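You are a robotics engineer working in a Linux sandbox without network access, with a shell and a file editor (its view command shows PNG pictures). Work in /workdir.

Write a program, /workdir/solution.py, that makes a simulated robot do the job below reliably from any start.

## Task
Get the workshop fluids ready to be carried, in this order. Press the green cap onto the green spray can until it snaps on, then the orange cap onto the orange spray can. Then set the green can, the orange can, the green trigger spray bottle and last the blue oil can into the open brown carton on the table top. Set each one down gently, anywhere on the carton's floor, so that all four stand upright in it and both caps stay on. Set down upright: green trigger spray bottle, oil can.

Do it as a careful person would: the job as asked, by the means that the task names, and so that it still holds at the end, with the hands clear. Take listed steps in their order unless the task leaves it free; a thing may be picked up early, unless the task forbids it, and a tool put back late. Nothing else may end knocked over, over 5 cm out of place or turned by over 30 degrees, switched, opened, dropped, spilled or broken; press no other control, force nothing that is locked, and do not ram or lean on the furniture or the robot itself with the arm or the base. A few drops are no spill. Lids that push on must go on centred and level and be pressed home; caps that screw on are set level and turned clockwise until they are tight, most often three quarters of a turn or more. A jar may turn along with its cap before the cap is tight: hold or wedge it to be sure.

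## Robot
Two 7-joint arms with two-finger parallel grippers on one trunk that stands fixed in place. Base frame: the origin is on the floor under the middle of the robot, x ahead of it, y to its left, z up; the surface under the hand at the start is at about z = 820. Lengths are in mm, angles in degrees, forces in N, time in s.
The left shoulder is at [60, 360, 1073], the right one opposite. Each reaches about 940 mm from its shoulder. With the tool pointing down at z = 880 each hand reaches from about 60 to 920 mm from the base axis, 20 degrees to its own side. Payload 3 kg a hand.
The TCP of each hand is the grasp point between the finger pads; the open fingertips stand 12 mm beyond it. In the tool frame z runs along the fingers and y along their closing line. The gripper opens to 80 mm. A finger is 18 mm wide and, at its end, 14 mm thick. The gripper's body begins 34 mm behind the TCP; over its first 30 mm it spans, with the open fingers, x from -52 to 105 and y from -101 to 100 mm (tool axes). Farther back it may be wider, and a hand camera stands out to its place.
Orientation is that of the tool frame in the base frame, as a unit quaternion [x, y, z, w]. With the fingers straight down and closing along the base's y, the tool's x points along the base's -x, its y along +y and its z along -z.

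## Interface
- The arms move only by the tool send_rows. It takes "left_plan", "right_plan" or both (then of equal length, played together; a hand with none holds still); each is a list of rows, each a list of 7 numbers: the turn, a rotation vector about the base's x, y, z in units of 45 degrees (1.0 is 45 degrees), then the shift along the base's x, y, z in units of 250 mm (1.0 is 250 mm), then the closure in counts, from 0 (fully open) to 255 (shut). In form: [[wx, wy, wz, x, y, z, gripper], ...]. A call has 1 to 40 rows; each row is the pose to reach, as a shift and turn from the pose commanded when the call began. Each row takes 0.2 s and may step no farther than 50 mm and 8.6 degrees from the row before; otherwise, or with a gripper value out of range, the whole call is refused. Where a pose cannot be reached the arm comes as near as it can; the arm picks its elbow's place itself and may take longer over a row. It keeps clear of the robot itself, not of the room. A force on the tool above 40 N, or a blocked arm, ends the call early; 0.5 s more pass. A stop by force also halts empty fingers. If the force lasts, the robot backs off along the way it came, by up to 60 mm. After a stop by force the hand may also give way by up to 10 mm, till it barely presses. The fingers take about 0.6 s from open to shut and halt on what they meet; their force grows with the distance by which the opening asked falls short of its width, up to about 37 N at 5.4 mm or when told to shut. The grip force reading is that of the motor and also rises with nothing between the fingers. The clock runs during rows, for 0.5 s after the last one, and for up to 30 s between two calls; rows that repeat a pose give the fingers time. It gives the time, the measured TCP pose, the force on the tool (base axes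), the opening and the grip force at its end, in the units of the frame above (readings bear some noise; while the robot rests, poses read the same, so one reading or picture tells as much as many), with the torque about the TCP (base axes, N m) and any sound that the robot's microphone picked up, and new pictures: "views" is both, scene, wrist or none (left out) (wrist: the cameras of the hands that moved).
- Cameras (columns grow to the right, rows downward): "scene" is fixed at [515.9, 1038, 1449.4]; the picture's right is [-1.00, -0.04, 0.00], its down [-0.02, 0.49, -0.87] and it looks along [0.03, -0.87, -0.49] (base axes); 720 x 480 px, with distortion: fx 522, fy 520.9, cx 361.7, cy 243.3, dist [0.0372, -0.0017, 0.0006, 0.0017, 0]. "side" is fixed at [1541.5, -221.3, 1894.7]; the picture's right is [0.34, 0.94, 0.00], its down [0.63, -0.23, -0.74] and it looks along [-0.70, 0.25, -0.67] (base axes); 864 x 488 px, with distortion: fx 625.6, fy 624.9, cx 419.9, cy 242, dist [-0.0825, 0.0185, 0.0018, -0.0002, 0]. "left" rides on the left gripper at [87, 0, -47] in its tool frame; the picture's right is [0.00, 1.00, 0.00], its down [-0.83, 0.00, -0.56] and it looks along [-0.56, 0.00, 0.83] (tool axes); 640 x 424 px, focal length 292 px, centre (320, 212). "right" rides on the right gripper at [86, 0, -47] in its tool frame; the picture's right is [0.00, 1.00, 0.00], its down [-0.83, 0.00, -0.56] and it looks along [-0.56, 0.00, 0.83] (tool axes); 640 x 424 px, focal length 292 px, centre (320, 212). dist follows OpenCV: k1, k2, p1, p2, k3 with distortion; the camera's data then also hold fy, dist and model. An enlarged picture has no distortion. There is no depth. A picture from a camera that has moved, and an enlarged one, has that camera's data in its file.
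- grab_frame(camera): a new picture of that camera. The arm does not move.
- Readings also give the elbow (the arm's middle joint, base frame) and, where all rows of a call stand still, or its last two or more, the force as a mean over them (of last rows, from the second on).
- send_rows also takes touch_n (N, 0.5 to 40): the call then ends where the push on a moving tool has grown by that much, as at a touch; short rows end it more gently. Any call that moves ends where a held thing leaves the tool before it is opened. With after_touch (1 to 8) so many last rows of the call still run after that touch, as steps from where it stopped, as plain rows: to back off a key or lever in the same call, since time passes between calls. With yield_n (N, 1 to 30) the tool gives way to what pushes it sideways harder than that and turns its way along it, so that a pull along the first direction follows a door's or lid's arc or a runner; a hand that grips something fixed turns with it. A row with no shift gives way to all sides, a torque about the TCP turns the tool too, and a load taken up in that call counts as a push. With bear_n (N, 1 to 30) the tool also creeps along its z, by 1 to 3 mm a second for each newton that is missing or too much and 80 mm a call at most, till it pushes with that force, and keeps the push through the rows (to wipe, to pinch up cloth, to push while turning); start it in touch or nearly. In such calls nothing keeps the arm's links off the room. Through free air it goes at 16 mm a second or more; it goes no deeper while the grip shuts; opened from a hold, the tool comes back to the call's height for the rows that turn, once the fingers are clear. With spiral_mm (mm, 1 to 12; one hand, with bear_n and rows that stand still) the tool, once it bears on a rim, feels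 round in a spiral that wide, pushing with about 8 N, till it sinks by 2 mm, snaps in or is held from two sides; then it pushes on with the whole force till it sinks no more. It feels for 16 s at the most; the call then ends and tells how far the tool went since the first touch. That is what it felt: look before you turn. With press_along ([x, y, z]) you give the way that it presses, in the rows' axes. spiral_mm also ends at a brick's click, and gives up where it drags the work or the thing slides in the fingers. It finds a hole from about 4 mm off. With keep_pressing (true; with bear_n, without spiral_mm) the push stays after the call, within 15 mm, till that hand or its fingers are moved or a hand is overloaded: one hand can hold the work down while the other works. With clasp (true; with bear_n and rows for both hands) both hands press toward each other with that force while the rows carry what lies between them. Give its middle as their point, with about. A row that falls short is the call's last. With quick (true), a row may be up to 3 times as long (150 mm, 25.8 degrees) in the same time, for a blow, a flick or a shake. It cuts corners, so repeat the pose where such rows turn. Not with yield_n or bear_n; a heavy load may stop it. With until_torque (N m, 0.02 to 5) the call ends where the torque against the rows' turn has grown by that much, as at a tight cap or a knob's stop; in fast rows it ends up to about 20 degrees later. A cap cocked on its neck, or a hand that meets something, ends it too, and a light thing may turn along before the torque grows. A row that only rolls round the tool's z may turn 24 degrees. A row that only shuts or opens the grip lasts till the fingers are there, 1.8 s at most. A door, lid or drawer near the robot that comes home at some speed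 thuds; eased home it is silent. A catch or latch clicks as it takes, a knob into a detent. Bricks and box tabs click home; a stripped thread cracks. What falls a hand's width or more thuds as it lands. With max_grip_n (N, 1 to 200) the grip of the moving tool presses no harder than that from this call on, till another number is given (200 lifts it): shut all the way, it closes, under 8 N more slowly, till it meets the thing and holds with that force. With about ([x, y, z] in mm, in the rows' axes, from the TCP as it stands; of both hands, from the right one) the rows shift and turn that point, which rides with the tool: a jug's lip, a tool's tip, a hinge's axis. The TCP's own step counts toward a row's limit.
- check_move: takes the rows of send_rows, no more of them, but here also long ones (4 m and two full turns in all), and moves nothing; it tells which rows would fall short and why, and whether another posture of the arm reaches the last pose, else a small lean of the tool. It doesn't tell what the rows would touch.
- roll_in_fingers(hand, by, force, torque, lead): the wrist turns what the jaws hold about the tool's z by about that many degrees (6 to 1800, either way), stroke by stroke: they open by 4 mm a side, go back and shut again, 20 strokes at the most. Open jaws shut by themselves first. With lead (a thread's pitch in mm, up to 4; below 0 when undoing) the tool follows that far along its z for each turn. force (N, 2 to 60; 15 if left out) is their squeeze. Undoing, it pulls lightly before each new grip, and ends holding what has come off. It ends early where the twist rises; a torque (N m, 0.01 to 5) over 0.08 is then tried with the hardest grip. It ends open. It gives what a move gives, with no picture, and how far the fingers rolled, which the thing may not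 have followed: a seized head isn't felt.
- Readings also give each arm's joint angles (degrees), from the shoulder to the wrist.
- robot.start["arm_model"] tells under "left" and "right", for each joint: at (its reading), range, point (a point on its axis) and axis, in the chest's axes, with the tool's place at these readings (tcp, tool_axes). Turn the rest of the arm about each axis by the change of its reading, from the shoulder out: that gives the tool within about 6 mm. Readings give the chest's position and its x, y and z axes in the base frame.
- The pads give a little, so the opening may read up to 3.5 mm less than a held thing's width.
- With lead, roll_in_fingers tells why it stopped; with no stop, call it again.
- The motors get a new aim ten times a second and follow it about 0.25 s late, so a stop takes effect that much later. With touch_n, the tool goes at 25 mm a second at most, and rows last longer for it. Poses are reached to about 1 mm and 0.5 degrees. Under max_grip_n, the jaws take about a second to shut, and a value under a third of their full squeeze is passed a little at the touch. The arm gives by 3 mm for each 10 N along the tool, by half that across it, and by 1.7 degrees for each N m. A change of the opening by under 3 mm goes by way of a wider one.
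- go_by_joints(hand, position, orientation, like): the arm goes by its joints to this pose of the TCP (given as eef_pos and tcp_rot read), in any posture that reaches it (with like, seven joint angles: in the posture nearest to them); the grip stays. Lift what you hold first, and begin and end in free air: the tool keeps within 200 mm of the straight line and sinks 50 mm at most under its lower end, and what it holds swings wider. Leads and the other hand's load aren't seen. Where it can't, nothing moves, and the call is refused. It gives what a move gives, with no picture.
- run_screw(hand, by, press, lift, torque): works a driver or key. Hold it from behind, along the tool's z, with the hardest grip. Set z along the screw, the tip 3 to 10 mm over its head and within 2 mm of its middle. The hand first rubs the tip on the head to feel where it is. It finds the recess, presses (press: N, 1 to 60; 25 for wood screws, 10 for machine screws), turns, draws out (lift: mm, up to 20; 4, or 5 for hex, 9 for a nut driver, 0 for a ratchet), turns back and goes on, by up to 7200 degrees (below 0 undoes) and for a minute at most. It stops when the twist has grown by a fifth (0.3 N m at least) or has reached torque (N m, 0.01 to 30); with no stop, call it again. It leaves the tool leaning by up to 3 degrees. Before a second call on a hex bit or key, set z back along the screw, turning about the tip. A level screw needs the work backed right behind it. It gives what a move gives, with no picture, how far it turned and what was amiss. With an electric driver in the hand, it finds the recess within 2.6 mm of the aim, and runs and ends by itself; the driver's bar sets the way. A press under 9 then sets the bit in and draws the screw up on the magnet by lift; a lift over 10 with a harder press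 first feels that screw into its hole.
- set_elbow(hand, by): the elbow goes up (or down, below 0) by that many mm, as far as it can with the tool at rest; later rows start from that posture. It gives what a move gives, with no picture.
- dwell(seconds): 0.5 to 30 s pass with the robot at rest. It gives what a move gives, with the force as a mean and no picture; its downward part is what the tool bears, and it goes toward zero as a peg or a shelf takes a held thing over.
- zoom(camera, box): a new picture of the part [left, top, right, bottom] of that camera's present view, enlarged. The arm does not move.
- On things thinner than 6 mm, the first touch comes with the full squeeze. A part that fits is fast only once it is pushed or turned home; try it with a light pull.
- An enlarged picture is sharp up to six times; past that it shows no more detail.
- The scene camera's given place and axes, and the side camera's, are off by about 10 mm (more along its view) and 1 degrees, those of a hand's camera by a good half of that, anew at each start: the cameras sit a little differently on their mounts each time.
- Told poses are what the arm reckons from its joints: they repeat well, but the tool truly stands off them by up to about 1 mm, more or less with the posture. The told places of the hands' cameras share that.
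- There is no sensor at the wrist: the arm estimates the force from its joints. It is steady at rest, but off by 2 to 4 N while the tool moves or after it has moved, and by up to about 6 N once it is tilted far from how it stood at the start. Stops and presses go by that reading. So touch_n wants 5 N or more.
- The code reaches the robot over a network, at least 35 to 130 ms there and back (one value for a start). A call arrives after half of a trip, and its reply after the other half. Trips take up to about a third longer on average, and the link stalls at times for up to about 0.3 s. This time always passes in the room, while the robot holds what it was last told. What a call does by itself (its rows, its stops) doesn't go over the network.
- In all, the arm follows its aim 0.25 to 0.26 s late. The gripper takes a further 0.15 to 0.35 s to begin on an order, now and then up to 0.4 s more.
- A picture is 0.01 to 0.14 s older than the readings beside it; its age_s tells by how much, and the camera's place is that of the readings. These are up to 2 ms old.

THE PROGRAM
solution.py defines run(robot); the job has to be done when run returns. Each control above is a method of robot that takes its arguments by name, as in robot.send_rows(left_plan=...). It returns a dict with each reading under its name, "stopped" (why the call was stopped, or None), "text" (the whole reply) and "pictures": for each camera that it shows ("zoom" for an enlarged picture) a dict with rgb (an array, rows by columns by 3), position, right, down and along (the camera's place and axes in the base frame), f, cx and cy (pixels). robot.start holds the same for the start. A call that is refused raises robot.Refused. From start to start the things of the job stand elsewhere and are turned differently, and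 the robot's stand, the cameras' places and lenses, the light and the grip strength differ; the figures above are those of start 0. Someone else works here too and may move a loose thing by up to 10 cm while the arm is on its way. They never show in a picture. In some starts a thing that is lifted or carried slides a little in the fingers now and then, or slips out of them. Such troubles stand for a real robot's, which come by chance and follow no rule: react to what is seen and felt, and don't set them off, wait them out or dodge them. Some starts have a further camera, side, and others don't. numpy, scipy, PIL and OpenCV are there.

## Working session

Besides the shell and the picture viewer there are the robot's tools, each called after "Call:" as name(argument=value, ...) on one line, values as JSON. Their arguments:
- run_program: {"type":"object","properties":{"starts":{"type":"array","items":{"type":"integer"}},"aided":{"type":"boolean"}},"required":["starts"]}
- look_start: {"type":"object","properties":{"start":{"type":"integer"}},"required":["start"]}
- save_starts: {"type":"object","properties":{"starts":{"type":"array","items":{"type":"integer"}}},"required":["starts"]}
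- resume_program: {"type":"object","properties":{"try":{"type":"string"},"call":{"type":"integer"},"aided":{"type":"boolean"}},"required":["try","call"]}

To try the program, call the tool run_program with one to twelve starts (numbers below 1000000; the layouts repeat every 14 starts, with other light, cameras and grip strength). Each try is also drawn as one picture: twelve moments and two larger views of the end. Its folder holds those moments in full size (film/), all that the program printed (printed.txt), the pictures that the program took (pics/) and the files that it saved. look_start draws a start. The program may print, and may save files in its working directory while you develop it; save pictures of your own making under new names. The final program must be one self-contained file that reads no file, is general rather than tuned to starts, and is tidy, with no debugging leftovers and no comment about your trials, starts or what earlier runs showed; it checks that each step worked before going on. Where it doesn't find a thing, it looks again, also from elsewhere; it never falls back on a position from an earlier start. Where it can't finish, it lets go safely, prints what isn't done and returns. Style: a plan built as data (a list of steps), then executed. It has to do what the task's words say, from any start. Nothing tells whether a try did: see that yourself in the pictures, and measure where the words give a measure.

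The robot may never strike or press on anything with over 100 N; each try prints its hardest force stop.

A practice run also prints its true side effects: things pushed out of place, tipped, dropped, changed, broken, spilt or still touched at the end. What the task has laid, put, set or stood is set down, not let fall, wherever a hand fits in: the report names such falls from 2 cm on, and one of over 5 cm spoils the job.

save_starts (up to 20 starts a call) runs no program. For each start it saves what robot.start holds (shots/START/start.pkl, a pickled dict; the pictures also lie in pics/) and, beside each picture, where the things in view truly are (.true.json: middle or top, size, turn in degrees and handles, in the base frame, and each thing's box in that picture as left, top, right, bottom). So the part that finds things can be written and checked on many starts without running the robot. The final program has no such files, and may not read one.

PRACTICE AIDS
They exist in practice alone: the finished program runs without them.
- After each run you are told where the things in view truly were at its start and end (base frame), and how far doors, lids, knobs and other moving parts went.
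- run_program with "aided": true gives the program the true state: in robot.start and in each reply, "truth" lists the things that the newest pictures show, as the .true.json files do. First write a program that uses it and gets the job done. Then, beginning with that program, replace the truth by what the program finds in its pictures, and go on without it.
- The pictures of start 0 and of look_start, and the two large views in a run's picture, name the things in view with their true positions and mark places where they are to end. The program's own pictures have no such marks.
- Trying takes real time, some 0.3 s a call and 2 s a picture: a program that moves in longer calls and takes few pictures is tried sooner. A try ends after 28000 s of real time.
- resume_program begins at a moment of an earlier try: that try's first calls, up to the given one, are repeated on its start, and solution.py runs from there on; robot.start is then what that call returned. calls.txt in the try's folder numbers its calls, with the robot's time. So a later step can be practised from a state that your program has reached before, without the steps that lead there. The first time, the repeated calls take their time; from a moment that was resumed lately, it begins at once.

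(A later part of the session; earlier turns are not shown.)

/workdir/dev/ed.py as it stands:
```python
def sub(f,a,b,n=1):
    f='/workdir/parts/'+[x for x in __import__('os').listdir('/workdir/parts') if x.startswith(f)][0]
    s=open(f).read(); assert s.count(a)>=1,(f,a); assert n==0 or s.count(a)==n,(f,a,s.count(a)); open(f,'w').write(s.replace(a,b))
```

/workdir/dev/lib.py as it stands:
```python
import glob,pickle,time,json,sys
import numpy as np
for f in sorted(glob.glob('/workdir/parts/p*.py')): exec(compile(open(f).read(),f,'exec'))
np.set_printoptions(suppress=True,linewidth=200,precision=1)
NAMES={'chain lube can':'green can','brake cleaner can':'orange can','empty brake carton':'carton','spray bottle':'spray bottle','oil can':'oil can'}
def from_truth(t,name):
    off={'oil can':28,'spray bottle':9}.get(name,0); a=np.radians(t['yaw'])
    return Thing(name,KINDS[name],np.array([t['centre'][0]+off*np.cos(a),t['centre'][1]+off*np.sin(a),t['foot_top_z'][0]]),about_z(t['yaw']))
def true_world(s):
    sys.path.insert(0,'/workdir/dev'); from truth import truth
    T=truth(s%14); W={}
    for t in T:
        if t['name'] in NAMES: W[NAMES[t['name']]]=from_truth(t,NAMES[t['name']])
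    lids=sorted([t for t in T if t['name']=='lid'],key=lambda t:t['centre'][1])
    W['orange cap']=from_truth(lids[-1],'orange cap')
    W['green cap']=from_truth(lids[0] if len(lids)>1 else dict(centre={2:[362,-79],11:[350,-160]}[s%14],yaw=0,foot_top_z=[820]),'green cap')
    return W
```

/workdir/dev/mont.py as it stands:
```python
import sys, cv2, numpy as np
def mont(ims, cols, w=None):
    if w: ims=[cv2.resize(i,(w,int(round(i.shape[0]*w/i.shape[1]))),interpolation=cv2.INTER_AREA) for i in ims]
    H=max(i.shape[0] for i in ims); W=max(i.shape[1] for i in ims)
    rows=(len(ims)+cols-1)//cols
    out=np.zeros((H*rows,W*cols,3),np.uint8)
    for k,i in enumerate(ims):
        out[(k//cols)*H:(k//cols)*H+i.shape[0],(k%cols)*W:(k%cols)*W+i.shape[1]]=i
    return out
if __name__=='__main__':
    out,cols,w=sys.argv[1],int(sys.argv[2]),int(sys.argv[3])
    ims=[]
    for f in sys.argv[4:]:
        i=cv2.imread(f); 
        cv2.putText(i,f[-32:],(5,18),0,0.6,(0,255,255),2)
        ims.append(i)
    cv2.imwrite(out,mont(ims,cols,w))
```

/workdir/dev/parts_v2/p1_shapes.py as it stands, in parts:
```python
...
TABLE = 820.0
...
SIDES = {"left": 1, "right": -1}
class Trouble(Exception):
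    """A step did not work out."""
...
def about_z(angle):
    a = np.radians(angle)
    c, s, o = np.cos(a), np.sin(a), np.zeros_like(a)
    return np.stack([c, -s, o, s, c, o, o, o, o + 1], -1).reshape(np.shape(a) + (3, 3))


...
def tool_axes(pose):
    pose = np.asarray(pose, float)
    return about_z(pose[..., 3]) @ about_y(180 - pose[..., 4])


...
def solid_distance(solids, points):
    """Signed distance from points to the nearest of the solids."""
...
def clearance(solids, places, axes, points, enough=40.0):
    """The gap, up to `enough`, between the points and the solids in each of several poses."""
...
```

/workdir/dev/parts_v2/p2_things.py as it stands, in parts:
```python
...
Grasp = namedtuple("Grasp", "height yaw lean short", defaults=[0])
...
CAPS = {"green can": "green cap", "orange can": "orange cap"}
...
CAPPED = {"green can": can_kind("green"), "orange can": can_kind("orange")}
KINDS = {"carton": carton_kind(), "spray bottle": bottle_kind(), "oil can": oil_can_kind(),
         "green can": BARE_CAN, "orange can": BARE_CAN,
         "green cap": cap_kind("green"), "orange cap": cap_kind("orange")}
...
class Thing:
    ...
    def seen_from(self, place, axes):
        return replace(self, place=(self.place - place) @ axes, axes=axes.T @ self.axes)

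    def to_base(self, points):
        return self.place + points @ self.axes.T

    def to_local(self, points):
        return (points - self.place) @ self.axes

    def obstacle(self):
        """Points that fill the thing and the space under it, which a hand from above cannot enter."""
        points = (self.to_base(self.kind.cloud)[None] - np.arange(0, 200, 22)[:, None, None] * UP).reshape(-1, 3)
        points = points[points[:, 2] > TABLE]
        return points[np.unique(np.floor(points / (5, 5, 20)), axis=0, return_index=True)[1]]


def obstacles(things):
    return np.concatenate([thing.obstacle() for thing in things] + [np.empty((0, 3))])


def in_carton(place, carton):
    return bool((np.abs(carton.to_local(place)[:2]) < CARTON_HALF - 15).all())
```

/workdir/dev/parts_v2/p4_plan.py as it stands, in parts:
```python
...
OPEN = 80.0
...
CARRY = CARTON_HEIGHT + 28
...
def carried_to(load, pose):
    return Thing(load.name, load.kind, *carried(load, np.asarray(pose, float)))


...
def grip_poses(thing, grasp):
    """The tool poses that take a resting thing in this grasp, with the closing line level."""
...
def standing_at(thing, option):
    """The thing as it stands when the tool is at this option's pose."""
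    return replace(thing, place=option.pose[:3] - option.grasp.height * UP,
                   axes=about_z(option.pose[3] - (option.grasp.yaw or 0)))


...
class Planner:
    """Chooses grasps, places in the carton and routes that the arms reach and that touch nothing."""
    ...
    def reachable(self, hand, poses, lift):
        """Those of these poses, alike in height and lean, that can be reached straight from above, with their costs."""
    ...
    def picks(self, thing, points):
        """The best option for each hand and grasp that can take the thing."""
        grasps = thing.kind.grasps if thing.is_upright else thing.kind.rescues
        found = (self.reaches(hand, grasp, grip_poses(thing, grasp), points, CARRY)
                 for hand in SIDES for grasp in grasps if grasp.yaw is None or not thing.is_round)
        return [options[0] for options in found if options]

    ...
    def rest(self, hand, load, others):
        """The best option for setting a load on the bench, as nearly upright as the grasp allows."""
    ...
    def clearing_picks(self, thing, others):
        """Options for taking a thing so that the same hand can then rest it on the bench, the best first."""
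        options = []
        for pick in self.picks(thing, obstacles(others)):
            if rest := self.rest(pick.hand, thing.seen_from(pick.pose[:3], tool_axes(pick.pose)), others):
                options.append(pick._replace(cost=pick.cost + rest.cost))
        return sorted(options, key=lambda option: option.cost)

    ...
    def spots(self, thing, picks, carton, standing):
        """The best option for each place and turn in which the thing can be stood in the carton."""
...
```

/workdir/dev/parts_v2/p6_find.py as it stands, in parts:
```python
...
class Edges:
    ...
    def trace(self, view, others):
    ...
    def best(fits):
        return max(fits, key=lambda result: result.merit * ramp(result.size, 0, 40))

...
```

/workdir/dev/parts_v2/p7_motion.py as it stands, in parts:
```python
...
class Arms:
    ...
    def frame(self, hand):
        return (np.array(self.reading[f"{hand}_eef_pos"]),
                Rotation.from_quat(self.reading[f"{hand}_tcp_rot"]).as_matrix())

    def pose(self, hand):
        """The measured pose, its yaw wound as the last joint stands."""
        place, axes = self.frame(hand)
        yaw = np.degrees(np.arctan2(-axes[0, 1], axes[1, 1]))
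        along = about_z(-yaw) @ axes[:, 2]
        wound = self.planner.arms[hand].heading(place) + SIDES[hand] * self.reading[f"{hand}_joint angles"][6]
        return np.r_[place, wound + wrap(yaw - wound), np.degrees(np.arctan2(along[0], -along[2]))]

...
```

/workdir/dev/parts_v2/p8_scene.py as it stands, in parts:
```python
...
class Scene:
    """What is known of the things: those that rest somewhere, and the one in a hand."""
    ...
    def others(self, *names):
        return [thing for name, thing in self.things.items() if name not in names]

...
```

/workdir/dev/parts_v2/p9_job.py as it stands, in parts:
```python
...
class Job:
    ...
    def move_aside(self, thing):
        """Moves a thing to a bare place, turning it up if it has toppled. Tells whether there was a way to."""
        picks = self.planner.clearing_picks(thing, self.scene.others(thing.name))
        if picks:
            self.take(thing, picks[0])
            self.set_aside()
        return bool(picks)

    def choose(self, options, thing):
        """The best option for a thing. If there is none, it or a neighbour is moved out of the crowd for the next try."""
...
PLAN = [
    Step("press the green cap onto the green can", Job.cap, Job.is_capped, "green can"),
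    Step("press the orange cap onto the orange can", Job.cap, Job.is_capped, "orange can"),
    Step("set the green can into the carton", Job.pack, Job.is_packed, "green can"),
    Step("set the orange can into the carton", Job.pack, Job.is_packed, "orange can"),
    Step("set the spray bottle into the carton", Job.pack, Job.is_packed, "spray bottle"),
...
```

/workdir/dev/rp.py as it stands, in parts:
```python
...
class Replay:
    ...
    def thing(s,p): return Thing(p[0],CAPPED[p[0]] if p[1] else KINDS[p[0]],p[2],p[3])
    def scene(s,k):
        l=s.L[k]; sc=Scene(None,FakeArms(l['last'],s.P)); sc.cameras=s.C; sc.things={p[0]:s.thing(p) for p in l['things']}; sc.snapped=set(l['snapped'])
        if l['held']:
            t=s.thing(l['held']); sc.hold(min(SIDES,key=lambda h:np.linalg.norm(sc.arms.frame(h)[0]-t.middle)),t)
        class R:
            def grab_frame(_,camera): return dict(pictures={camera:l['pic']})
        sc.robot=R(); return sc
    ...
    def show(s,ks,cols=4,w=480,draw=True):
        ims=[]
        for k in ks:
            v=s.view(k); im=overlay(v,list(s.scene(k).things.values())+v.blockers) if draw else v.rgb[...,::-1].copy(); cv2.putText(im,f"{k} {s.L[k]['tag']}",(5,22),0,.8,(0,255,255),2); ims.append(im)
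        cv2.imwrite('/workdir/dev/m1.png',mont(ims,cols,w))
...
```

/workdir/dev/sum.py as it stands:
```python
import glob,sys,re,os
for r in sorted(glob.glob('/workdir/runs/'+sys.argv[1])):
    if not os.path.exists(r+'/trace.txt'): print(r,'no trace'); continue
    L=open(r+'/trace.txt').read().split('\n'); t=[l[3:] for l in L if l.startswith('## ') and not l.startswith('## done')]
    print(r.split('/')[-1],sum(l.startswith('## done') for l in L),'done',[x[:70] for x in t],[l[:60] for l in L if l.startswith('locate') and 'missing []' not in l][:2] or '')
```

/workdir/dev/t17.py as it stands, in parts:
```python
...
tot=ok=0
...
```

```bash
cd /workdir; grep -n "nothing in its" -B14 -A6 runs/019_start56/trace.txt | sed -n 44,80p | cut -c1-220; cat dev/data.py dev/build.sh; cat > dev/t24.py <<'E'
exec(open('/workdir/dev/rp.py').read().split("if __name__")[0])
R=Replay('019_start56'); sc=R.scene(120); P=R.P
t=sc.things['oil can']; others=sc.others('oil can'); pts=obstacles(others)
for g in t.kind.grasps:
    for hand in SIDES:
        poses=grip_poses(t,g); ps,c=P.reachable(hand,poses,CARRY)
        print(g,hand,len(ps),[ (o.name,P.arms[hand].clearance(poses,OPEN,o.obstacle()).round(1)) for o in others])
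R.show([117,119,121,125],2,640)
E
cd dev; export OPENBLAS_NUM_THREADS=1; python t24.py
```

```text
--
199-338.6 l [749.6, 94.7, 1029.5, -181.1, -15.2] F[0.7, -0.3, -0.2] w79.9  
200-340.6 l [749.5, 94.8, 1114.6, -181.1, -14.9] F[0.4, -1.4, -1.0] w79.9  
201-look 64 left let_go
202-## done: set the spray bottle into the carton
203-345.2 l [619.2, 81.0, 1074.9, -89.8, 7.3] F[0.6, -0.3, 0.8] w79.9  
204-348.8 l [488.3, 67.9, 1036.4, 1.0, 30.3] F[-0.7, -2.3, -0.2] w79.9  
205-look 65 left take
206-350.4 l [486.3, 69.2, 1020.9, 1.4, 29.8] F[-0.4, -1.4, 0.4] w79.9  
207-354.3 l [486.5, 69.3, 950.7, 1.5, 30.1] F[1.0, -1.7, -1.1] w79.9  
208-look 66 left take
209-356.2 l [486.8, 68.9, 950.8, 1.5, 30.1] F[-0.3, -1.9, -0.7] w17.1  
210-357.8 l [486.6, 69.3, 981.6, 1.5, 30.1] F[0.1, -0.9, -4.6] w17.1  
211-359.4 l [486.8, 69.1, 1068.5, 1.5, 29.8] F[0.7, -2.8, -3.8] w16.9  
212-361.7 l [639.8, 188.0, 1138.3, -36.6, 30.4] F[2.2, -1.3, -4.1] w16.9  
213:## trouble: the left hand has nothing in its fingers
214-366.4 l [764.0, 177.7, 1098.2, -61.9, 29.8] F[0.8, -1.9, -0.4] w79.8  
215-367.9 l [764.3, 177.8, 1137.9, -61.9, 29.8] F[1.0, -1.6, -1.4] w79.8  
216-370.3 l [582.2, 324.2, 1194.1, -56.1, 24.1] F[0.3, -1.1, -0.9] w79.8  
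217-372.4 l [399.0, 469.8, 1250.2, -50.0, 18.1] F[1.3, -1.5, -1.3] w79.8  
218-373.6 l [400.4, 470.0, 1249.8, -49.9, 18.0] F[1.6, -0.9, -1.7] w79.8  
219-look 67 left survey
exec(open('/workdir/dev/lib.py').read())
from mont import mont
import os
RUNS=sorted(glob.glob('/workdir/runs/00[89]_start*'),key=lambda r:int(r.split('start')[-1]))
def load(run):
    return pickle.load(open(run+'/log.pkl','rb'))
def view_of(l,cam):
    h=l['cam']; r=l['last']
    v=View(l['pic'],cam[h],[finger_model(r[h+'_grip_width'],(np.array(r[h+'_eef_pos']),Rotation.from_quat(r[h+'_tcp_rot']).as_matrix()))]); v.fingers=v.blockers[0]; return v
def world_of(l,first=None):
    W={}
    for n,t in (l['true'] if first is None else {**first['true'],**l['true']}).items():
        th=from_truth(t,n)
        if n in l['capped']: th.kind=CAPPED[n]
        W[n]=th
    for n in l['capped']: W.pop(n.replace('can','cap'),None)
    return W
def survey_of(L): return [l for l in L if l['tag'][0]=='S']
def mounts(run):
    f=run.replace('/runs/','/dev/cache/')+'.pkl'; os.makedirs('/workdir/dev/cache',exist_ok=True)
    if not os.path.exists(f):
        import cal0; L=survey_of(load(run))
        pickle.dump({h:cal0.calibrate([cal0.View(l['pic']) for l in L if l['cam']==h],False,zs=0.5) for h in SIDES},open(f,'wb'))
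    return pickle.load(open(f,'rb'))
def ids(v,things,step=2):
    px=np.stack(np.meshgrid(np.arange(0,640,step),np.arange(0,424,step)),-1).reshape(-1,2)*1.0
    return v.first_hits(px,things)[0].reshape(-1,len(range(0,640,step)))
def overlay(v,things):
    I=ids(v,things,1); im=v.rgb[...,::-1].copy()
    e=(I!=np.roll(I,1,0))|(I!=np.roll(I,1,1)); im[e]=(255,0,255); return im

def cams(run,L):
    M=mounts(run); C={h:Camera(M[h][:6]) for h in SIDES}
    for h in SIDES:
        c=np.concatenate([view_of(l,C).shades[::6,::6,1:].reshape(-1,2) for l in survey_of(L) if l['cam']==h])
        c=c[c[:,0]-c[:,1]>0.3]; m=np.median(c,0)
        for _ in range(8): m=c[np.linalg.norm(c-m,axis=1)<0.07].mean(0)
        C[h].bench=m
    return C
def crop(v,t,others,size=380,pad=1.25,hue=None):
    P=v.project(t.to_base(np.concatenate([p.points for p in t.kind.parts]))); lo=np.maximum(P.min(0),0); hi=np.minimum(P.max(0),v.size); c=(lo+hi)/2; s=size/(max((hi-lo).max(),20)*pad)
    A=np.array([[s,0,size/2-s*c[0]],[0,s,size/2-s*c[1]]])
    src=v.rgb[...,::-1] if hue is None else np.uint8(v.hues[hue]*255)[...,None].repeat(3,2)
    im=cv2.warpAffine(np.ascontiguousarray(src),A,(size,size),flags=cv2.INTER_CUBIC)
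    for k,p in enumerate(t.kind.parts):
        pts,n=silhouette(v,p,t)
        if len(pts):
            q=v.project(pts); ok=v.first_hits(q-0.6*n,[t,v.fingers]+others)[0]==k
            for a in q[ok]: cv2.circle(im,tuple(np.int32((A@np.r_[a,1]).round())),1,(255,0,255),-1)
    return im

def cams(run,L):
    f=run.replace('/runs/','/dev/cache/')+'.cam'
    if not os.path.exists(f):
        C={h:Camera() for h in SIDES}
        for h in SIDES: calibrate(C[h],[view_of(l,C) for l in survey_of(L) if l['cam']==h])
        pickle.dump({h:(c.mount,c.bench) for h,c in C.items()},open(f,'wb'))
    return {h:Camera(*x) for h,x in pickle.load(open(f,'rb')).items()}
#!/bin/bash
cd /workdir
python3 - "$@" <<'PY'
import glob,sys
s='\n\n'.join(open(f).read().rstrip('\n')+'\n' for f in sorted(glob.glob('parts/p*.py')))
for f in sys.argv[1:]: s+=open(f).read()
open('solution.py','w').write(s); compile(s,'s','exec'); print(s.count('\n'),'lines')
PY
Grasp(height=131, yaw=0, lean=-30, short=0) left 0 [('carton', array([40.])), ('green can', array([40.])), ('orange can', array([40.])), ('spray bottle', array([-5.1]))]
Grasp(height=131, yaw=0, lean=-30, short=0) right 0 [('carton', array([40.])), ('green can', array([40.])), ('orange can', array([40.])), ('spray bottle', array([-5.1]))]
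Grasp(height=131, yaw=0, lean=-38, short=0) left 0 [('carton', array([40.])), ('green can', array([40.])), ('orange can', array([40.])), ('spray bottle', array([3.2]))]
Grasp(height=131, yaw=0, lean=-38, short=0) right 0 [('carton', array([40.])), ('green can', array([40.])), ('orange can', array([40.])), ('spray bottle', array([3.2]))]
Grasp(height=131, yaw=180, lean=30, short=0) left 1 [('carton', array([26.2])), ('green can', array([40.])), ('orange can', array([40.])), ('spray bottle', array([3.9]))]
Grasp(height=131, yaw=180, lean=30, short=0) right 0 [('carton', array([26.2])), ('green can', array([40.])), ('orange can', array([40.])), ('spray bottle', array([3.9]))]
Grasp(height=131, yaw=180, lean=38, short=0) left 1 [('carton', array([10.8])), ('green can', array([40.])), ('orange can', array([40.])), ('spray bottle', array([3.2]))]
Grasp(height=131, yaw=180, lean=38, short=0) right 0 [('carton', array([10.8])), ('green can', array([40.])), ('orange can', array([40.])), ('spray bottle', array([3.2]))]
```

View /workdir/dev/m1.png

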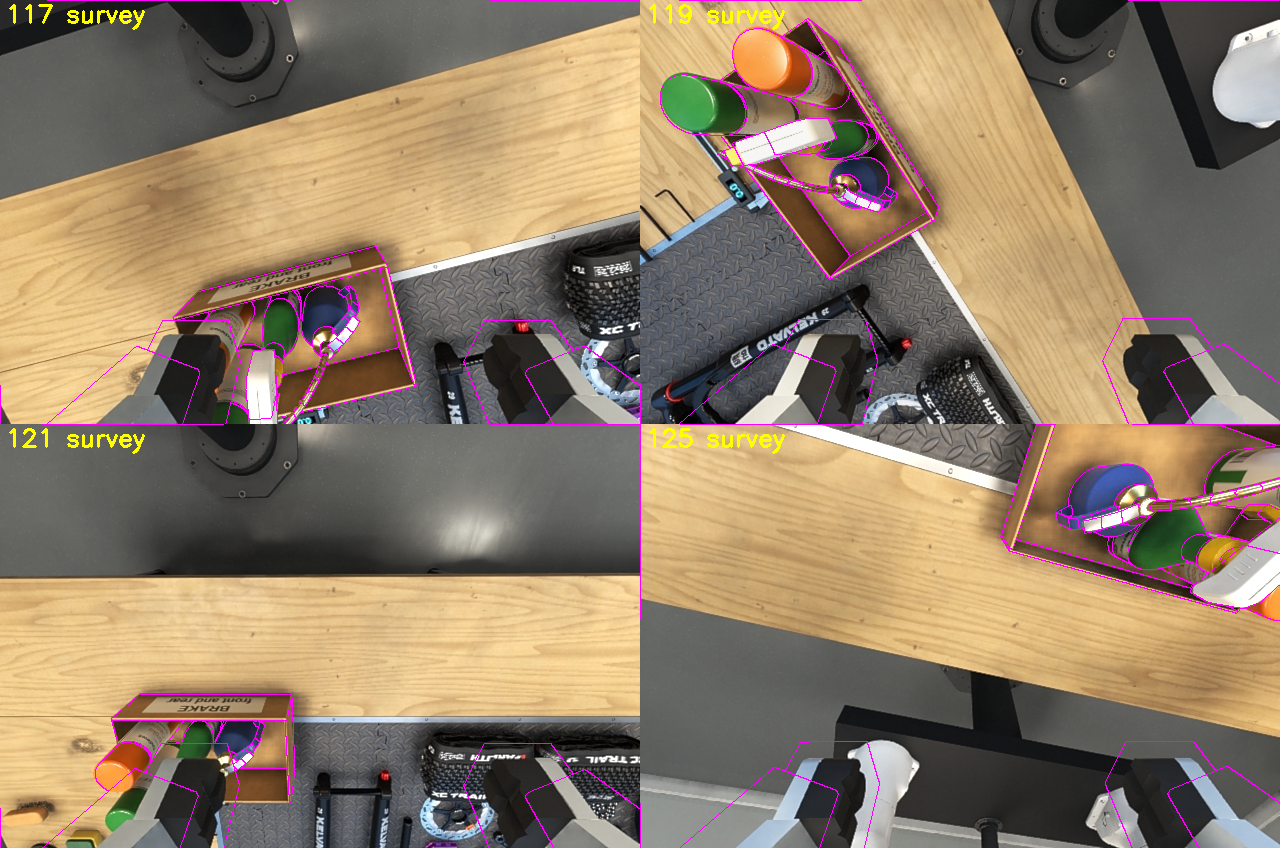

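```bash
cd /workdir; export OPENBLAS_NUM_THREADS=1; cat > dev/t24.py <<'E'
exec(open('/workdir/dev/rp.py').read().split("if __name__")[0])
R=Replay('019_start56'); sc=R.scene(120); P=R.P
t=sc.things['oil can']; others=sc.others('oil can'); pts=obstacles(others)
for g in t.kind.grasps[2:]:
    poses=grip_poses(t,g)
    print(g,[(w,P.arms['left'].clearance(poses,w,pts).round(1)) for w in (80,60,47,40)])
E
cd dev; python t24.py; cd ..; for r in runs/01[0-9]_start*; do s=${r##*start}; [ $s -lt 1000 ] && grep -q "nothing in its" $r/trace.txt 2>/dev/null && { echo $r; python - $r <<'E'
import sys,re
L=open(sys.argv[1]+'/trace.txt').read().split('\n')
for i,l in enumerate(L):
    if 'nothing in its' in l:
        done=[x for x in L[:i] if x.startswith('## done')]
        loc=next((x for x in L[i:] if x.startswith('locate')),'')
        print('   after',done[-1][9:40] if done else '-','|',L[i+1][:45],'|',[m for m in re.findall(r'[a-z ]+\[[^\]]*\]y-?\d+t[1-9]\d*',loc)])
E
}; done
```

```text
Grasp(height=131, yaw=180, lean=30, short=0) [(80, array([3.9])), (60, array([5.])), (47, array([5.])), (40, array([5.]))]
Grasp(height=131, yaw=180, lean=38, short=0) [(80, array([3.2])), (60, array([7.])), (47, array([10.])), (40, array([10.]))]
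runs/014_start45
   after - | 59.2 r [600.3, -429.8, 945.2, -0.1, -0.1] F[- | [' green cap[694, -207, 853]y165t90']
runs/019_start56
   after press the green cap onto the gr | 92.7 l [633.5, 490.6, 1038.4, 97.3, -34.0] F[ | []
   after press the green cap onto the gr | 154.4 l [652.1, 531.9, 1032.2, 27.5, -0.1] F[ | []
   after set the spray bottle into the c | 366.4 l [764.0, 177.7, 1098.2, -61.9, 29.8] F | []
runs/019_start60
   after - | 54.8 r [705.8, -299.6, 1011.0, 57.5, 15.2] F[ | []
runs/019_start62
   after set the orange can into the car | 205.9 l [483.4, 92.7, 1283.3, -74.0, 0.3] F[0 | []
```

```bash
cd /workdir; python dev/sum.py '01[2-9]*' | grep -v "6 done \[\] $" | cut -c1-330; ls runs | awk -F_ '{print $1}' | uniq -c | tr '\n' ' '; grep -l "left the tool" runs/*/calls.txt | head -30
```

```text
012_start28 6 done ['trouble: the left hand was stopped: stopped in row 5 (left hand): the '] 
012_start29 6 done [] ["locate 12 missing ['oil can'] carton[641, -61, 820]y90t0 spr"]
013_start38 6 done [] ["locate 12 missing ['oil can'] carton[639, 5, 820]y87t0 spray"]
013_start42 5 done ['trouble: the spray bottle is not where it was'] 
013_start45 0 done ['trouble: the right hand has no free way', 'trouble: the right hand has no free way', 'trouble: the right hand has no free way', 'trouble: the right hand has no free way', 'trouble: the right hand has no free way', 'trouble: the right hand has no free way', 'trouble: the right hand has no free way', 'trouble:
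014_start45 0 done ['trouble: the right hand has no free way', 'trouble: the right hand has nothing in its fingers', 'trouble: no hand can bring the green cap to its place', 'trouble: no hand can bring the green cap to its place', 'trouble: no hand can bring the green cap to its place', 'trouble: no hand can bring the green cap 
015_start1000 6 done ['exp: toppled green cap 90 [ 350. -380.  820.]', 'trouble: the left hand fell short of its way'] 
015_start1001 6 done ['exp: toppled orange cap 90 [550. 420. 820.]', 'trouble: exp', 'exp: toppled green can 90 [ 850. -430.  820.]', 'trouble: exp'] 
015_start1002 6 done ['exp: drop green cap [ 506. -259.  994.  -35.  -28.]', 'trouble: the right hand has nothing in its fingers', 'exp: drop orange can [ 552.  195. 1089.  -22.    0.]', 'trouble: the left hand has nothing in its fingers', 'trouble: the left hand touched something on its way down'] 
015_start1003 4 done ['exp: drop orange cap [601. 336. 963.  50. -15.]', 'trouble: the left hand has nothing in its fingers', 'exp: drop spray bottle [ 685.  154. 1146. -105.  -15.]', 'trouble: the left hand has nothing in its fingers', 'trouble: cannot find the spray bottle', 'trouble: cannot find the spray bottle', 'trouble: c
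016_start1000 6 done ['exp: toppled green cap 90 [ 450. -380.  820.]', 'exp: toppled green cap 180 [ 450. -380.  820.]', 'trouble: exp', 'exp: clearing green cap right (14, None, -148, 0)', 'exp: clearing green cap right (30, None, -58, 6)'] 
016_start1003 4 done ['exp: drop spray bottle [ 685.  154. 1146. -105.  -15.]', 'trouble: the left hand has nothing in its fingers', 'trouble: cannot find the spray bottle', 'trouble: cannot find the spray bottle', 'trouble: cannot find the spray bottle', 'trouble: cannot find the spray bottle', 'trouble: cannot find the spray b
016_start1004 2 done ['trouble: the orange cap is not where it was', 'exp: clearing orange cap left (22.5, -90, -115, 21)', 'trouble: the orange cap is not where it was', 'exp: clearing orange cap left (30, None, -58, 6)', 'trouble: cannot find the orange cap', 'trouble: cannot find the orange cap', 'trouble: cannot find the ora
016_start1005 6 done ['exp: shift green cap', 'exp: clearing green cap left (32, None, -40, 0)', 'trouble: the green cap is not where it was', 'exp: shift orange can', 'exp: clearing orange can left (116, None, 62, 6)', 'trouble: the orange can is not where it was', 'exp: shift carton', 'trouble: the carton is not where it was',
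018_start1006 6 done ['exp: cannot topple'] 
018_start1007 6 done ['exp: toppled green can 90 [ 900. -430.  820.]', 'trouble: exp', 'exp: clearing green can right (110, None, -90, 7)'] 
018_start1008 5 done ['exp: drop green can [ 841.  -13. 1101.   30.   34.]', 'trouble: the right hand has nothing in its fingers', 'exp: drop oil can [ 516.   62. 1069.    4.   30.]', 'trouble: the right hand has nothing in its fingers', 'trouble: cannot find the oil can', 'trouble: no hand can bring the oil can to its place', '
018_start1009 0 done ['exp: drop green cap [ 644. -459. 1055.  -10.    0.]', 'trouble: the right hand has nothing in its fingers', 'trouble: cannot find the green cap', 'trouble: cannot find the green cap', 'trouble: cannot find the green cap', 'trouble: cannot find the green cap', 'trouble: cannot find the green cap', 'not done
019_start56 5 done ['trouble: the left hand has nothing in its fingers', 'trouble: the left hand has nothing in its fingers', 'trouble: the left hand has nothing in its fingers', 'trouble: no hand can bring the oil can to its place', 'trouble: no hand can bring the oil can to its place', 'trouble: no hand can bring the oil can t
019_start60 6 done ['trouble: the right hand has nothing in its fingers'] 
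019_start62 6 done ['trouble: the left hand has nothing in its fingers'] 
      1 002       1 003       1 004       2 005       2 006       1 007       4 008      10 009       4 010       2 011       8 012      12 013       4 014       4 015       4 016       4 018      12 019 
```

```bash
cd /workdir/dev; export OPENBLAS_NUM_THREADS=1; cat ed.py; python - <<'E'
from ed import sub
sub('p4','''        for thing, its_picks in zip(things, picks):
            options = sorted(self.spots(thing, its_picks, carton, standing), key=lambda option: option.cost)
''','''        for k, (thing, its_picks) in enumerate(zip(things, picks)):
            options = self.spots(thing, its_picks, carton, standing + things[k + 1:])
''')
sub('p4','''        return list(best.values())

    def layouts''','''        return sorted(best.values(), key=lambda option: option.cost)

    def layouts''')
sub('p8','''        self.snapped, self.packed = set(), set()
''','''        self.snapped, self.packed = set(), []
''')
sub('p8','''        self.holder, self.load = hand, thing.seen_from(*self.arms.frame(hand))
        self.things.pop(thing.name, None)
        self.packed.discard(thing.name)
''','''        """Notes that a hand has a thing. If it was packed, those packed after it are due again too."""
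        self.holder, self.load = hand, thing.seen_from(*self.arms.frame(hand))
        self.things.pop(thing.name, None)
        self.packed = list(itertools.takewhile(lambda name: name != thing.name, self.packed))
''')
sub('p9','''        scene.packed.add(name)
''','''        scene.packed.append(name)
''')
sub('p9','''        gaps = {other.name: np.linalg.norm((other.middle - thing.middle)[:2])
                for other in self.scene.others("carton", *self.scene.packed)}
        crowd = [name for name in sorted(gaps, key=gaps.get) if gaps[name] < 200]
        if len(crowd) > 1:
            any(self.move_aside(self.scene.things[name]) for name in crowd)
''','''        scene = self.scene
        gaps = {other.name: np.linalg.norm((other.middle - thing.middle)[:2]) for other in scene.others("carton")}
        crowd = [name for name in sorted(gaps, key=lambda name: (name in scene.packed, gaps[name])) if gaps[name] < 200]
        if len(crowd) > 1 and self.planner.picks(thing, obstacles(scene.others(*crowd))):
            any(self.move_aside(scene.things[name]) for name in crowd)
''')
E
cat tp.py; cat lib.py
```

```text
def sub(f,a,b,n=1):
    f='/workdir/parts/'+[x for x in __import__('os').listdir('/workdir/parts') if x.startswith(f)][0]
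    s=open(f).read(); assert s.count(a)>=1,(f,a); assert n==0 or s.count(a)==n,(f,a,s.count(a)); open(f,'w').write(s.replace(a,b))
exec(open('/workdir/dev/lib.py').read())
from mont import mont
st=pickle.load(open('/workdir/shots/3/start.pkl','rb')); P=Planner(st)
ims=[]
def Load(t,g):
    A=tool_axes([0,0,0,g.yaw or 0,g.lean]); return Thing(t.name,t.kind,-g.height*UP@A,A.T)
def sim(W,tag,draw=True):
    t0=time.time(); out=tag+' '
    im=np.full((520,400,3),255,np.uint8); px=lambda p:np.int32(np.stack([(p[...,0]-230)*.5,260-p[...,1]*.4*1.0],-1))
    px=lambda p:np.int32(np.stack([(p[...,0]-230)*.5,260-p[...,1]*.5],-1))
    def dots(p,c):
        for q in px(p): cv2.circle(im,tuple(q),0,c)
    for t in W.values(): dots(t.to_base(t.kind.cloud),(150,150,150))
    cur={h:np.array([450,480*s,1200,0,0.]) for h,s in SIDES.items()}; park=dict(cur)
    oth=lambda *n:[t for k,t in W.items() if k not in n]
    def go(h,a,b,load,pts,c):
        r=P.route(h,a,b,load,pts)
        if r is None: return ' NOROUTE'
        if load: cv2.polylines(im,[px(np.array(r))],False,c)
        return '^%d'%(max(w[2] for w in r)-TABLE-upright_grasp(load).height) if load else ''
    for c in('green','orange'):
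        cap,can=W[c+' cap'],W[c+' can']; o=P.cap_picks(cap,can,oth(cap.name,can.name))
        if not o: out+=' NOCAP'; W.pop(cap.name); W[can.name]=replace(can,kind=CAPPED[can.name]); continue
        o=o[0]; pr=P.press(o.hand,o.grasp,can,obstacles(oth(cap.name,can.name)))
        out+=f'|{o.hand[0]} {o.grasp.lean} c{o.cost:.1f}'
        out+=go(o.hand,park[o.hand],raised(o.pose,HOVER),None,obstacles(oth()),0)
        out+=go(o.hand,raised(o.pose,30),past_the_cap(pr.pose),Load(cap,o.grasp),obstacles(oth(cap.name)),(0,0,0))
        W.pop(cap.name); W[can.name]=replace(can,kind=CAPPED[can.name])
    order=['green can','orange can','spray bottle','oil can']
    for i,n in enumerate(order):
        rest=[W[k] for k in order[i:]]
        picks=[P.picks(t,obstacles([x for x in W.values() if x.name not in order[i:i+j+1]])) for j,t in enumerate(rest)]
        L=P.layouts(rest,picks,W['carton'],[x for x in W.values() if x.name not in order[i:]+['carton']])
        if not L: out+=f' NOLAYOUT({n},{len(picks[0])})'; continue
        o=L[0]; pk=[p for p in picks[0] if p.hand==o.hand and p.grasp==o.grasp][0]
        col=[(0,160,0),(0,120,255),(160,0,160),(255,0,0)][i]
        out+=f'|{o.hand[0]} {o.grasp.lean} c{pk.cost:.1f}+{o.cost-pk.cost:.1f}'
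        out+=go(o.hand,park[o.hand],raised(pk.pose,HOVER),None,obstacles(oth()),0)
        out+=go(o.hand,raised(pk.pose,30),raised(o.pose,CARRY),Load(W[n],o.grasp),obstacles(oth(n)),col)
        W[n]=standing_at(W[n],o)
        dots(W[n].to_base(W[n].kind.cloud),col)
        if i==3: cv2.polylines(im,[cv2.convexHull(px(hand_points(o.pose)))],True,col)
        out+=go(o.hand,raised(o.pose,HOVER),park[o.hand],None,obstacles(oth()),0)
    print(out,'%.0fs'%(time.time()-t0),flush=True); cv2.putText(im,tag,(5,25),0,1,(0,0,0),2); ims.append(im[:,20:380])
if __name__=='__main__':
    for s in range(14): sim(true_world(s),str(s))
    cv2.imwrite('/workdir/dev/m1.png',mont(ims,7,270))
import glob,pickle,time,json,sys
import numpy as np
for f in sorted(glob.glob('/workdir/parts/p*.py')): exec(compile(open(f).read(),f,'exec'))
np.set_printoptions(suppress=True,linewidth=200,precision=1)
NAMES={'chain lube can':'green can','brake cleaner can':'orange can','empty brake carton':'carton','spray bottle':'spray bottle','oil can':'oil can'}
def from_truth(t,name):
    off={'oil can':28,'spray bottle':9}.get(name,0); a=np.radians(t['yaw'])
    return Thing(name,KINDS[name],np.array([t['centre'][0]+off*np.cos(a),t['centre'][1]+off*np.sin(a),t['foot_top_z'][0]]),about_z(t['yaw']))
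def true_world(s):
    sys.path.insert(0,'/workdir/dev'); from truth import truth
    T=truth(s%14); W={}
    for t in T:
        if t['name'] in NAMES: W[NAMES[t['name']]]=from_truth(t,NAMES[t['name']])
    lids=sorted([t for t in T if t['name']=='lid'],key=lambda t:t['centre'][1])
    W['orange cap']=from_truth(lids[-1],'orange cap')
    W['green cap']=from_truth(lids[0] if len(lids)>1 else dict(centre={2:[362,-79],11:[350,-160]}[s%14],yaw=0,foot_top_z=[820]),'green cap')
    return W
```

```bash
cd /workdir/dev; export OPENBLAS_NUM_THREADS=1; cat t17.py | head -30; cat > t25.py <<'E'
exec(open('/workdir/dev/lib.py').read())
st=pickle.load(open('/workdir/shots/3/start.pkl','rb'))
order=['green can','orange can','spray bottle','oil can']
class Dry(Job):
    def __init__(s,W):
        s.planner=Planner(st); s.scene=Scene(None,None); s.scene.things=dict(W); s.aim=None; s.moves=[]
        s.planner.bare_places=[np.array([x,y,TABLE]) for x in range(350,600,50) for y in range(-430,500,50) if not in_carton(np.array([x,y,TABLE]),W['carton'])]
    def un(s,n): s.scene.packed=list(itertools.takewhile(lambda x:x!=n,s.scene.packed))
    def move_aside(s,t):
        oth=s.scene.others(t.name); p=s.planner.clearing_picks(t,oth)
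        if p:
            load=t.seen_from(p[0].pose[:3],tool_axes(p[0].pose)); r=s.planner.rest(p[0].hand,load,oth); s.un(t.name)
            s.scene.things[t.name]=carried_to(load,r.pose); s.moves.append('out:'+t.name[:3])
        return bool(p)
    def pack(s,name):
        scene=s.scene; names=[n for n in order if n not in scene.packed]
        things, carton = [scene.things[one] for one in names], scene.things["carton"]
        picks = [s.planner.picks(thing, obstacles(scene.others(*names[:k + 1]))) if thing.is_upright else [] for k, thing in enumerate(things)]
        spot = s.choose(s.planner.layouts(things, picks, carton, scene.others("carton", *names)), things[0])
        scene.things[name]=standing_at(things[0],spot); scene.packed.append(name); s.moves.append(name[:3]); s.spot=spot
    def finish(s):
        tr=0
        while len(s.scene.packed)<4 and tr<5:
            try: s.pack(order[len(s.scene.packed)])
            except Trouble: tr+=1
        return len(s.scene.packed)==4
rng=np.random.default_rng(1); tot={}
for lay in map(int,sys.argv[1].split(',')):
    W=true_world(lay)
    for c in CAPS: W.pop(CAPS[c]); W[c]=replace(W[c],kind=CAPPED[c])
    J=Dry(W); states=[]
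    for n in order:
        before=dict(J.scene.things); J.pack(n); states.append((before,J.scene.things[n]))
    for i in (1,2,3):
        before,goal=states[i]; n=order[i]; k=0
        while k<int(sys.argv[2]):
            f=rng.uniform(.5,1); a=before[n]
            t=replace(a,place=np.r_[(a.place+f*(goal.place-a.place))[:2]+rng.normal(0,35,2),823],axes=about_z(goal.yaw+rng.normal(0,35)))
            pts=t.to_base(t.kind.cloud)
            if not in_carton(t.place,W['carton']) or min(solid_distance(o.kind.solids,o.to_local(pts)).min() for m,o in before.items() if m!=n)<-1: continue
            k+=1; D=Dry({**before,n:t}); D.scene.packed=order[:i]; ok=D.finish(); tot.setdefault(n,[]).append(ok)
            if not ok or 'out' in ''.join(D.moves): print(lay,n,t.place.round(),round(t.yaw),ok,D.moves,'free picks',len(D.planner.picks(t,obstacles([W['carton']]))),flush=True)
print({n:(sum(v),len(v)) for n,v in tot.items()})
E
(timeout 560 python t25.py 0,1,2,3,4,5,6 3 > o1.txt 2>&1 &) ; timeout 560 python t25.py 7,8,9,10,11,12,13 3 > o2.txt 2>&1; sleep 5; cat o1.txt o2.txt
```

```text
exec(open('/workdir/dev/rp.py').read().split("if __name__")[0])
import os
what=sys.argv[1]; N=int(sys.argv[2]); rng=np.random.default_rng(1); lay=[int(a) for a in sys.argv[3:]] or range(14)
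tot=ok=0
for s in lay:
    run=sorted(glob.glob('/workdir/runs/01[23]_*'))[s].split('/')[-1]
    f=f'/workdir/dev/cache/bare{s}.pkl'
    if not os.path.exists(f):
        R=Replay(run); B=Bench([R.view(k) for k in range(12)]); D=pickle.load(open(f'/workdir/runs/{run}/log.pkl','rb'))
        pickle.dump((B.bare_places(),R.L[12]['things'],D['start'],B.slice('wood',TABLE)[48:-48,48:-48]),open(f,'wb'))
    bare,th,st,wood=pickle.load(open(f,'rb')); P=Planner(st)
    W0={p[0]:Thing(p[0],KINDS[p[0]],p[2],p[3]) for p in th}; P.bare_places=[b for b in bare if not in_carton(b,W0['carton'])]
    out=f'{s:2d} ({len(P.bare_places)}) '
    for n in range(N):
        W=dict(W0); c=['green','orange'][n%2]
        if what in('lying','flipped'): name=c+' cap'; a,b=W[name].place,W[c+' can'].place; kind=KINDS[name]
        else:
            for cc in CAPS: W.pop(CAPS[cc]); W[cc]=replace(W[cc],kind=CAPPED[cc])
            name=c+' can' if what=='can' else 'spray bottle'; a,b=W[name].place,W['carton'].place; kind=W[name].kind
        others=[t for k,t in W.items() if k!=name]
        Ps=[p for p in postures(name,kind,False) if (p.tilt>135)==(what=='flipped')]
        while 1:
            p=Ps[rng.integers(len(Ps))]; at=a+(b-a)*rng.random()+np.r_[rng.normal(0,70,2),0]; t=replace(p,place=p.place+[at[0],at[1],0])
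            i,j=int((at[1]+780)/5),int((at[0]-150)/5)
            if overlap(t,others)<0 and wood[max(i-8,0):i+9,max(j-8,0):j+9].max()>.5 and at[0]>min(x.place[0] for x in W0.values())-20: break
        t0=time.time(); chain=''; gap=-overlap(t,others); inc=in_carton(t.middle,W['carton'])
        for k in range(5):
            if t.is_upright: break
            o=P.clearing_picks(t,others)
            if not o: chain+='X' if P.picks(t,obstacles(others)) else 'x'; break
1 oil can [ 627. -174.  823.] -7 False ['out:gre', 'gre', 'ora', 'spr', 'out:gre', 'gre', 'ora', 'spr', 'out:gre', 'gre', 'ora', 'spr', 'out:gre', 'gre', 'ora', 'spr', 'out:gre'] free picks 4
1 oil can [ 592. -149.  823.] 19 False ['out:gre', 'gre', 'ora', 'spr', 'out:gre', 'gre', 'ora', 'spr', 'out:gre', 'gre', 'ora', 'spr', 'out:ora', 'ora', 'spr', 'out:ora'] free picks 4
2 oil can [667.  23. 823.] 134 True ['out:ora', 'ora', 'spr', 'oil'] free picks 4
3 oil can [714. -32. 823.] -43 False [] free picks 0
4 oil can [772.  87. 823.] 167 False ['out:spr', 'spr', 'out:spr', 'spr', 'out:spr', 'spr', 'out:spr', 'spr', 'out:spr'] free picks 6
5 oil can [756. 101. 823.] 52 False [] free picks 0
6 oil can [ 577. -102.  823.] -8 True ['out:spr', 'spr', 'oil'] free picks 4
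6 oil can [ 563. -102.  823.] -6 True ['out:spr', 'spr', 'oil'] free picks 4
{'orange can': (21, 21), 'spray bottle': (21, 21), 'oil can': (16, 21)}
8 oil can [583. -95. 823.] 9 False ['out:gre', 'gre', 'ora', 'spr', 'out:gre', 'gre', 'ora', 'spr', 'out:gre', 'gre', 'ora', 'spr', 'out:gre', 'gre', 'ora', 'spr', 'out:gre'] free picks 6
8 oil can [549. -76. 823.] -42 False ['out:gre', 'gre', 'ora', 'spr', 'out:gre', 'gre', 'ora', 'spr', 'out:gre', 'gre', 'ora', 'spr', 'out:gre', 'gre', 'ora', 'spr', 'out:gre'] free picks 4
9 oil can [844.  85. 823.] 126 False ['out:spr', 'spr', 'out:spr', 'spr', 'out:spr', 'spr', 'out:spr', 'spr', 'out:spr'] free picks 2
10 oil can [571. -58. 823.] -84 True ['out:gre', 'gre', 'ora', 'spr', 'oil'] free picks 6
10 oil can [610. -63. 823.] -67 False ['out:gre', 'gre', 'ora', 'spr', 'out:gre', 'gre', 'ora', 'spr', 'out:gre', 'gre', 'ora', 'spr', 'out:gre', 'gre', 'ora', 'spr', 'out:gre'] free picks 4
{'orange can': (21, 21), 'spray bottle': (21, 21), 'oil can': (17, 21)}
```

```bash
cd /workdir/dev; export OPENBLAS_NUM_THREADS=1; python - <<'E'
from ed import sub
sub('p9','''        """The best option for a thing. If there is none, it or a neighbour is moved out of the crowd for the next try."""
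        if options:
            return options[0]
        scene = self.scene
        gaps = {other.name: np.linalg.norm((other.middle - thing.middle)[:2]) for other in scene.others("carton")}
        crowd = [name for name in sorted(gaps, key=lambda name: (name in scene.packed, gaps[name])) if gaps[name] < 200]
        if len(crowd) > 1 and self.planner.picks(thing, obstacles(scene.others(*crowd))):
            any(self.move_aside(scene.things[name]) for name in crowd)
        raise Trouble(f"no hand can bring the {thing.name} to its place")
''','''        """The best option for a thing. If there is none, room is made for the next try."""
        if options:
            return options[0]
        self.make_room(thing)
        raise Trouble(f"no hand can bring the {thing.name} to its place")
''')
sub('p9','''    def choose(self, options, thing):
''','''    def make_room(self, thing):
        """Moves a thing aside or, if it is hemmed in, the nearest neighbour. Tells whether there was a way to."""
        scene = self.scene
        gaps = {other.name: np.linalg.norm((other.middle - thing.middle)[:2]) for other in scene.others("carton")}
        crowd = [name for name in sorted(gaps, key=gaps.get) if gaps[name] < 220]
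        return (bool(self.planner.picks(thing, obstacles(scene.others(*crowd))))
                and any(self.move_aside(scene.things[name]) for name in crowd))

    def strays(self):
        """The things that have toppled, or that are in the carton before their turn."""
        scene = self.scene
        return [thing for thing in scene.others("carton") if not thing.is_upright
                or in_carton(thing.place, scene.things["carton"]) and thing.name not in scene.packed + [self.left[0].name]]

    def choose(self, options, thing):
''')
sub('p9','''                if not any(self.move_aside(thing) for thing in self.scene.others() if not thing.is_upright):
''','''                if not any(self.make_room(thing) for thing in self.strays()):
''')
E
python - <<'E'
s=open('t25.py').read()
s=s.replace("""            try: s.pack(order[len(s.scene.packed)])
""","""            s.left=PLAN[2+len(s.scene.packed):]
            if len(s.moves)>16: break
            if any(s.make_room(t) for t in s.strays()): continue
            try: s.pack(order[len(s.scene.packed)])
""").replace("for i in (1,2,3):","for i in (3,):").replace("rng=np.random","""if len(sys.argv)>3:
    _p=Planner.picks
    def picks(s,t,pts):
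        global OPEN
        OPEN=min(80,t.kind.width+30); r=_p(s,t,pts); OPEN=80.; return r
    Planner.picks=picks
    if sys.argv[3]=='b': KINDS['oil can'].grasps+=[Grasp(131,y,s*46) for y,s in((0,-1),(180,1))]
rng=np.random""")
open('t25.py','w').write(s)
E
(timeout 560 python t25.py 0,1,2,3,4,5,6,7,8,9,10,11,12,13 4 > o1.txt 2>&1 &) ; timeout 560 python t25.py 0,1,2,3,4,5,6,7,8,9,10,11,12,13 4 a > o2.txt 2>&1; sleep 30; cat o1.txt; echo; cat o2.txt
```

```text
1 oil can [ 629. -155.  823.] 20 True ['out:gre', 'out:ora', 'out:spr', 'out:oil', 'gre', 'ora', 'spr', 'oil'] free picks 4
1 oil can [ 594. -135.  823.] -31 True ['out:gre', 'out:ora', 'out:spr', 'out:oil', 'gre', 'ora', 'spr', 'oil'] free picks 4
2 oil can [725.  19. 823.] 124 True ['out:ora', 'out:spr', 'out:oil', 'ora', 'spr', 'oil'] free picks 6
2 oil can [678.  20. 823.] 131 True ['out:ora', 'out:spr', 'out:oil', 'ora', 'spr', 'oil'] free picks 4
4 oil can [759. 101. 823.] 126 True ['out:spr', 'out:oil', 'spr', 'oil'] free picks 2
4 oil can [766. 106. 823.] 117 True ['out:spr', 'out:oil', 'spr', 'oil'] free picks 3
4 oil can [712. 120. 823.] 27 False [] free picks 0
5 oil can [752.  52. 823.] 47 False [] free picks 0
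5 oil can [757.  58. 823.] 80 True ['out:ora', 'out:spr', 'out:oil', 'ora', 'spr', 'oil'] free picks 4
6 oil can [512. -68. 823.] -54 True ['out:spr', 'out:oil', 'spr', 'oil'] free picks 8
7 oil can [740.   4. 823.] -95 True ['out:gre', 'out:ora', 'out:spr', 'out:oil', 'gre', 'ora', 'spr', 'oil'] free picks 4
8 oil can [552. -60. 823.] -69 True ['out:gre', 'out:ora', 'out:spr', 'out:oil', 'gre', 'ora', 'spr', 'oil'] free picks 5
8 oil can [ 562. -104.  823.] 7 True ['out:gre', 'out:ora', 'out:spr', 'out:oil', 'gre', 'ora', 'spr', 'oil'] free picks 6
8 oil can [ 630. -109.  823.] 12 True ['out:gre', 'out:ora', 'out:spr', 'out:oil', 'gre', 'ora', 'spr', 'oil'] free picks 4
9 oil can [835.  86. 823.] 120 True ['out:spr', 'out:oil', 'spr', 'oil'] free picks 2
9 oil can [735. 136. 823.] 7 False [] free picks 0
10 oil can [608. -76. 823.] -78 True ['out:gre', 'out:ora', 'out:spr', 'out:oil', 'gre', 'ora', 'spr', 'oil'] free picks 4
11 oil can [ 529. -145.  823.] 52 True ['out:spr', 'out:oil', 'spr', 'oil'] free picks 6
13 oil can [753. -58. 823.] -100 True ['out:gre', 'out:spr', 'out:oil', 'out:ora', 'gre', 'ora', 'spr', 'oil'] free picks 4
13 oil can [741. -68. 823.] -109 True ['out:gre', 'out:spr', 'out:ora', 'out:oil', 'gre', 'ora', 'spr', 'oil'] free picks 3
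13 oil can [736. -70. 823.] -6 False [] free picks 0
{'oil can': (52, 56)}

1 oil can [ 629. -155.  823.] 20 True ['out:gre', 'out:ora', 'out:spr', 'out:oil', 'gre', 'ora', 'spr', 'oil'] free picks 4
1 oil can [ 594. -135.  823.] -31 True ['out:gre', 'out:ora', 'out:spr', 'out:oil', 'gre', 'ora', 'spr', 'oil'] free picks 4
2 oil can [725.  19. 823.] 124 True ['out:ora', 'out:spr', 'out:oil', 'ora', 'spr', 'oil'] free picks 6
4 oil can [759. 101. 823.] 126 True ['out:spr', 'out:oil', 'spr', 'oil'] free picks 2
4 oil can [766. 106. 823.] 117 True ['out:spr', 'out:oil', 'spr', 'oil'] free picks 3
4 oil can [712. 120. 823.] 27 False [] free picks 0
5 oil can [752.  52. 823.] 47 False [] free picks 0
5 oil can [757.  58. 823.] 80 True ['out:ora', 'out:spr', 'out:oil', 'ora', 'spr', 'oil'] free picks 4
6 oil can [512. -68. 823.] -54 True ['out:spr', 'out:oil', 'spr', 'oil'] free picks 8
7 oil can [740.   4. 823.] -95 True ['out:gre', 'out:ora', 'out:spr', 'out:oil', 'gre', 'ora', 'spr', 'oil'] free picks 4
8 oil can [552. -60. 823.] -69 True ['out:gre', 'out:ora', 'out:spr', 'out:oil', 'gre', 'ora', 'spr', 'oil'] free picks 5
8 oil can [ 562. -104.  823.] 7 True ['out:gre', 'out:ora', 'out:spr', 'out:oil', 'gre', 'ora', 'spr', 'oil'] free picks 6
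8 oil can [ 630. -109.  823.] 12 True ['out:gre', 'out:ora', 'out:spr', 'out:oil', 'gre', 'ora', 'spr', 'oil'] free picks 4
9 oil can [835.  86. 823.] 120 True ['out:spr', 'out:oil', 'spr', 'oil'] free picks 2
9 oil can [735. 136. 823.] 7 False [] free picks 0
10 oil can [608. -76. 823.] -78 True ['out:gre', 'out:ora', 'out:spr', 'out:oil', 'gre', 'ora', 'spr', 'oil'] free picks 4
11 oil can [ 529. -145.  823.] 52 True ['out:spr', 'out:oil', 'spr', 'oil'] free picks 6
13 oil can [753. -58. 823.] -100 True ['out:gre', 'out:spr', 'out:oil', 'out:ora', 'gre', 'ora', 'spr', 'oil'] free picks 4
13 oil can [741. -68. 823.] -109 True ['out:gre', 'out:spr', 'out:ora', 'out:oil', 'gre', 'ora', 'spr', 'oil'] free picks 3
13 oil can [736. -70. 823.] -6 False [] free picks 0
{'oil can': (52, 56)}
```

```bash
cd /workdir; cat > dev/exps.txt <<'E'
{1010:[('drop','spray bottle',0.25)],
 1011:[('drop','spray bottle',0.4)],
 1012:[('drop','oil can',0.85)],
 1013:[('drop','spray bottle',0.3),('drop','oil can',0.8)],
}
E
dev/build.sh dev/spy.py dev/exp.py
```

```text
1834 lines
```

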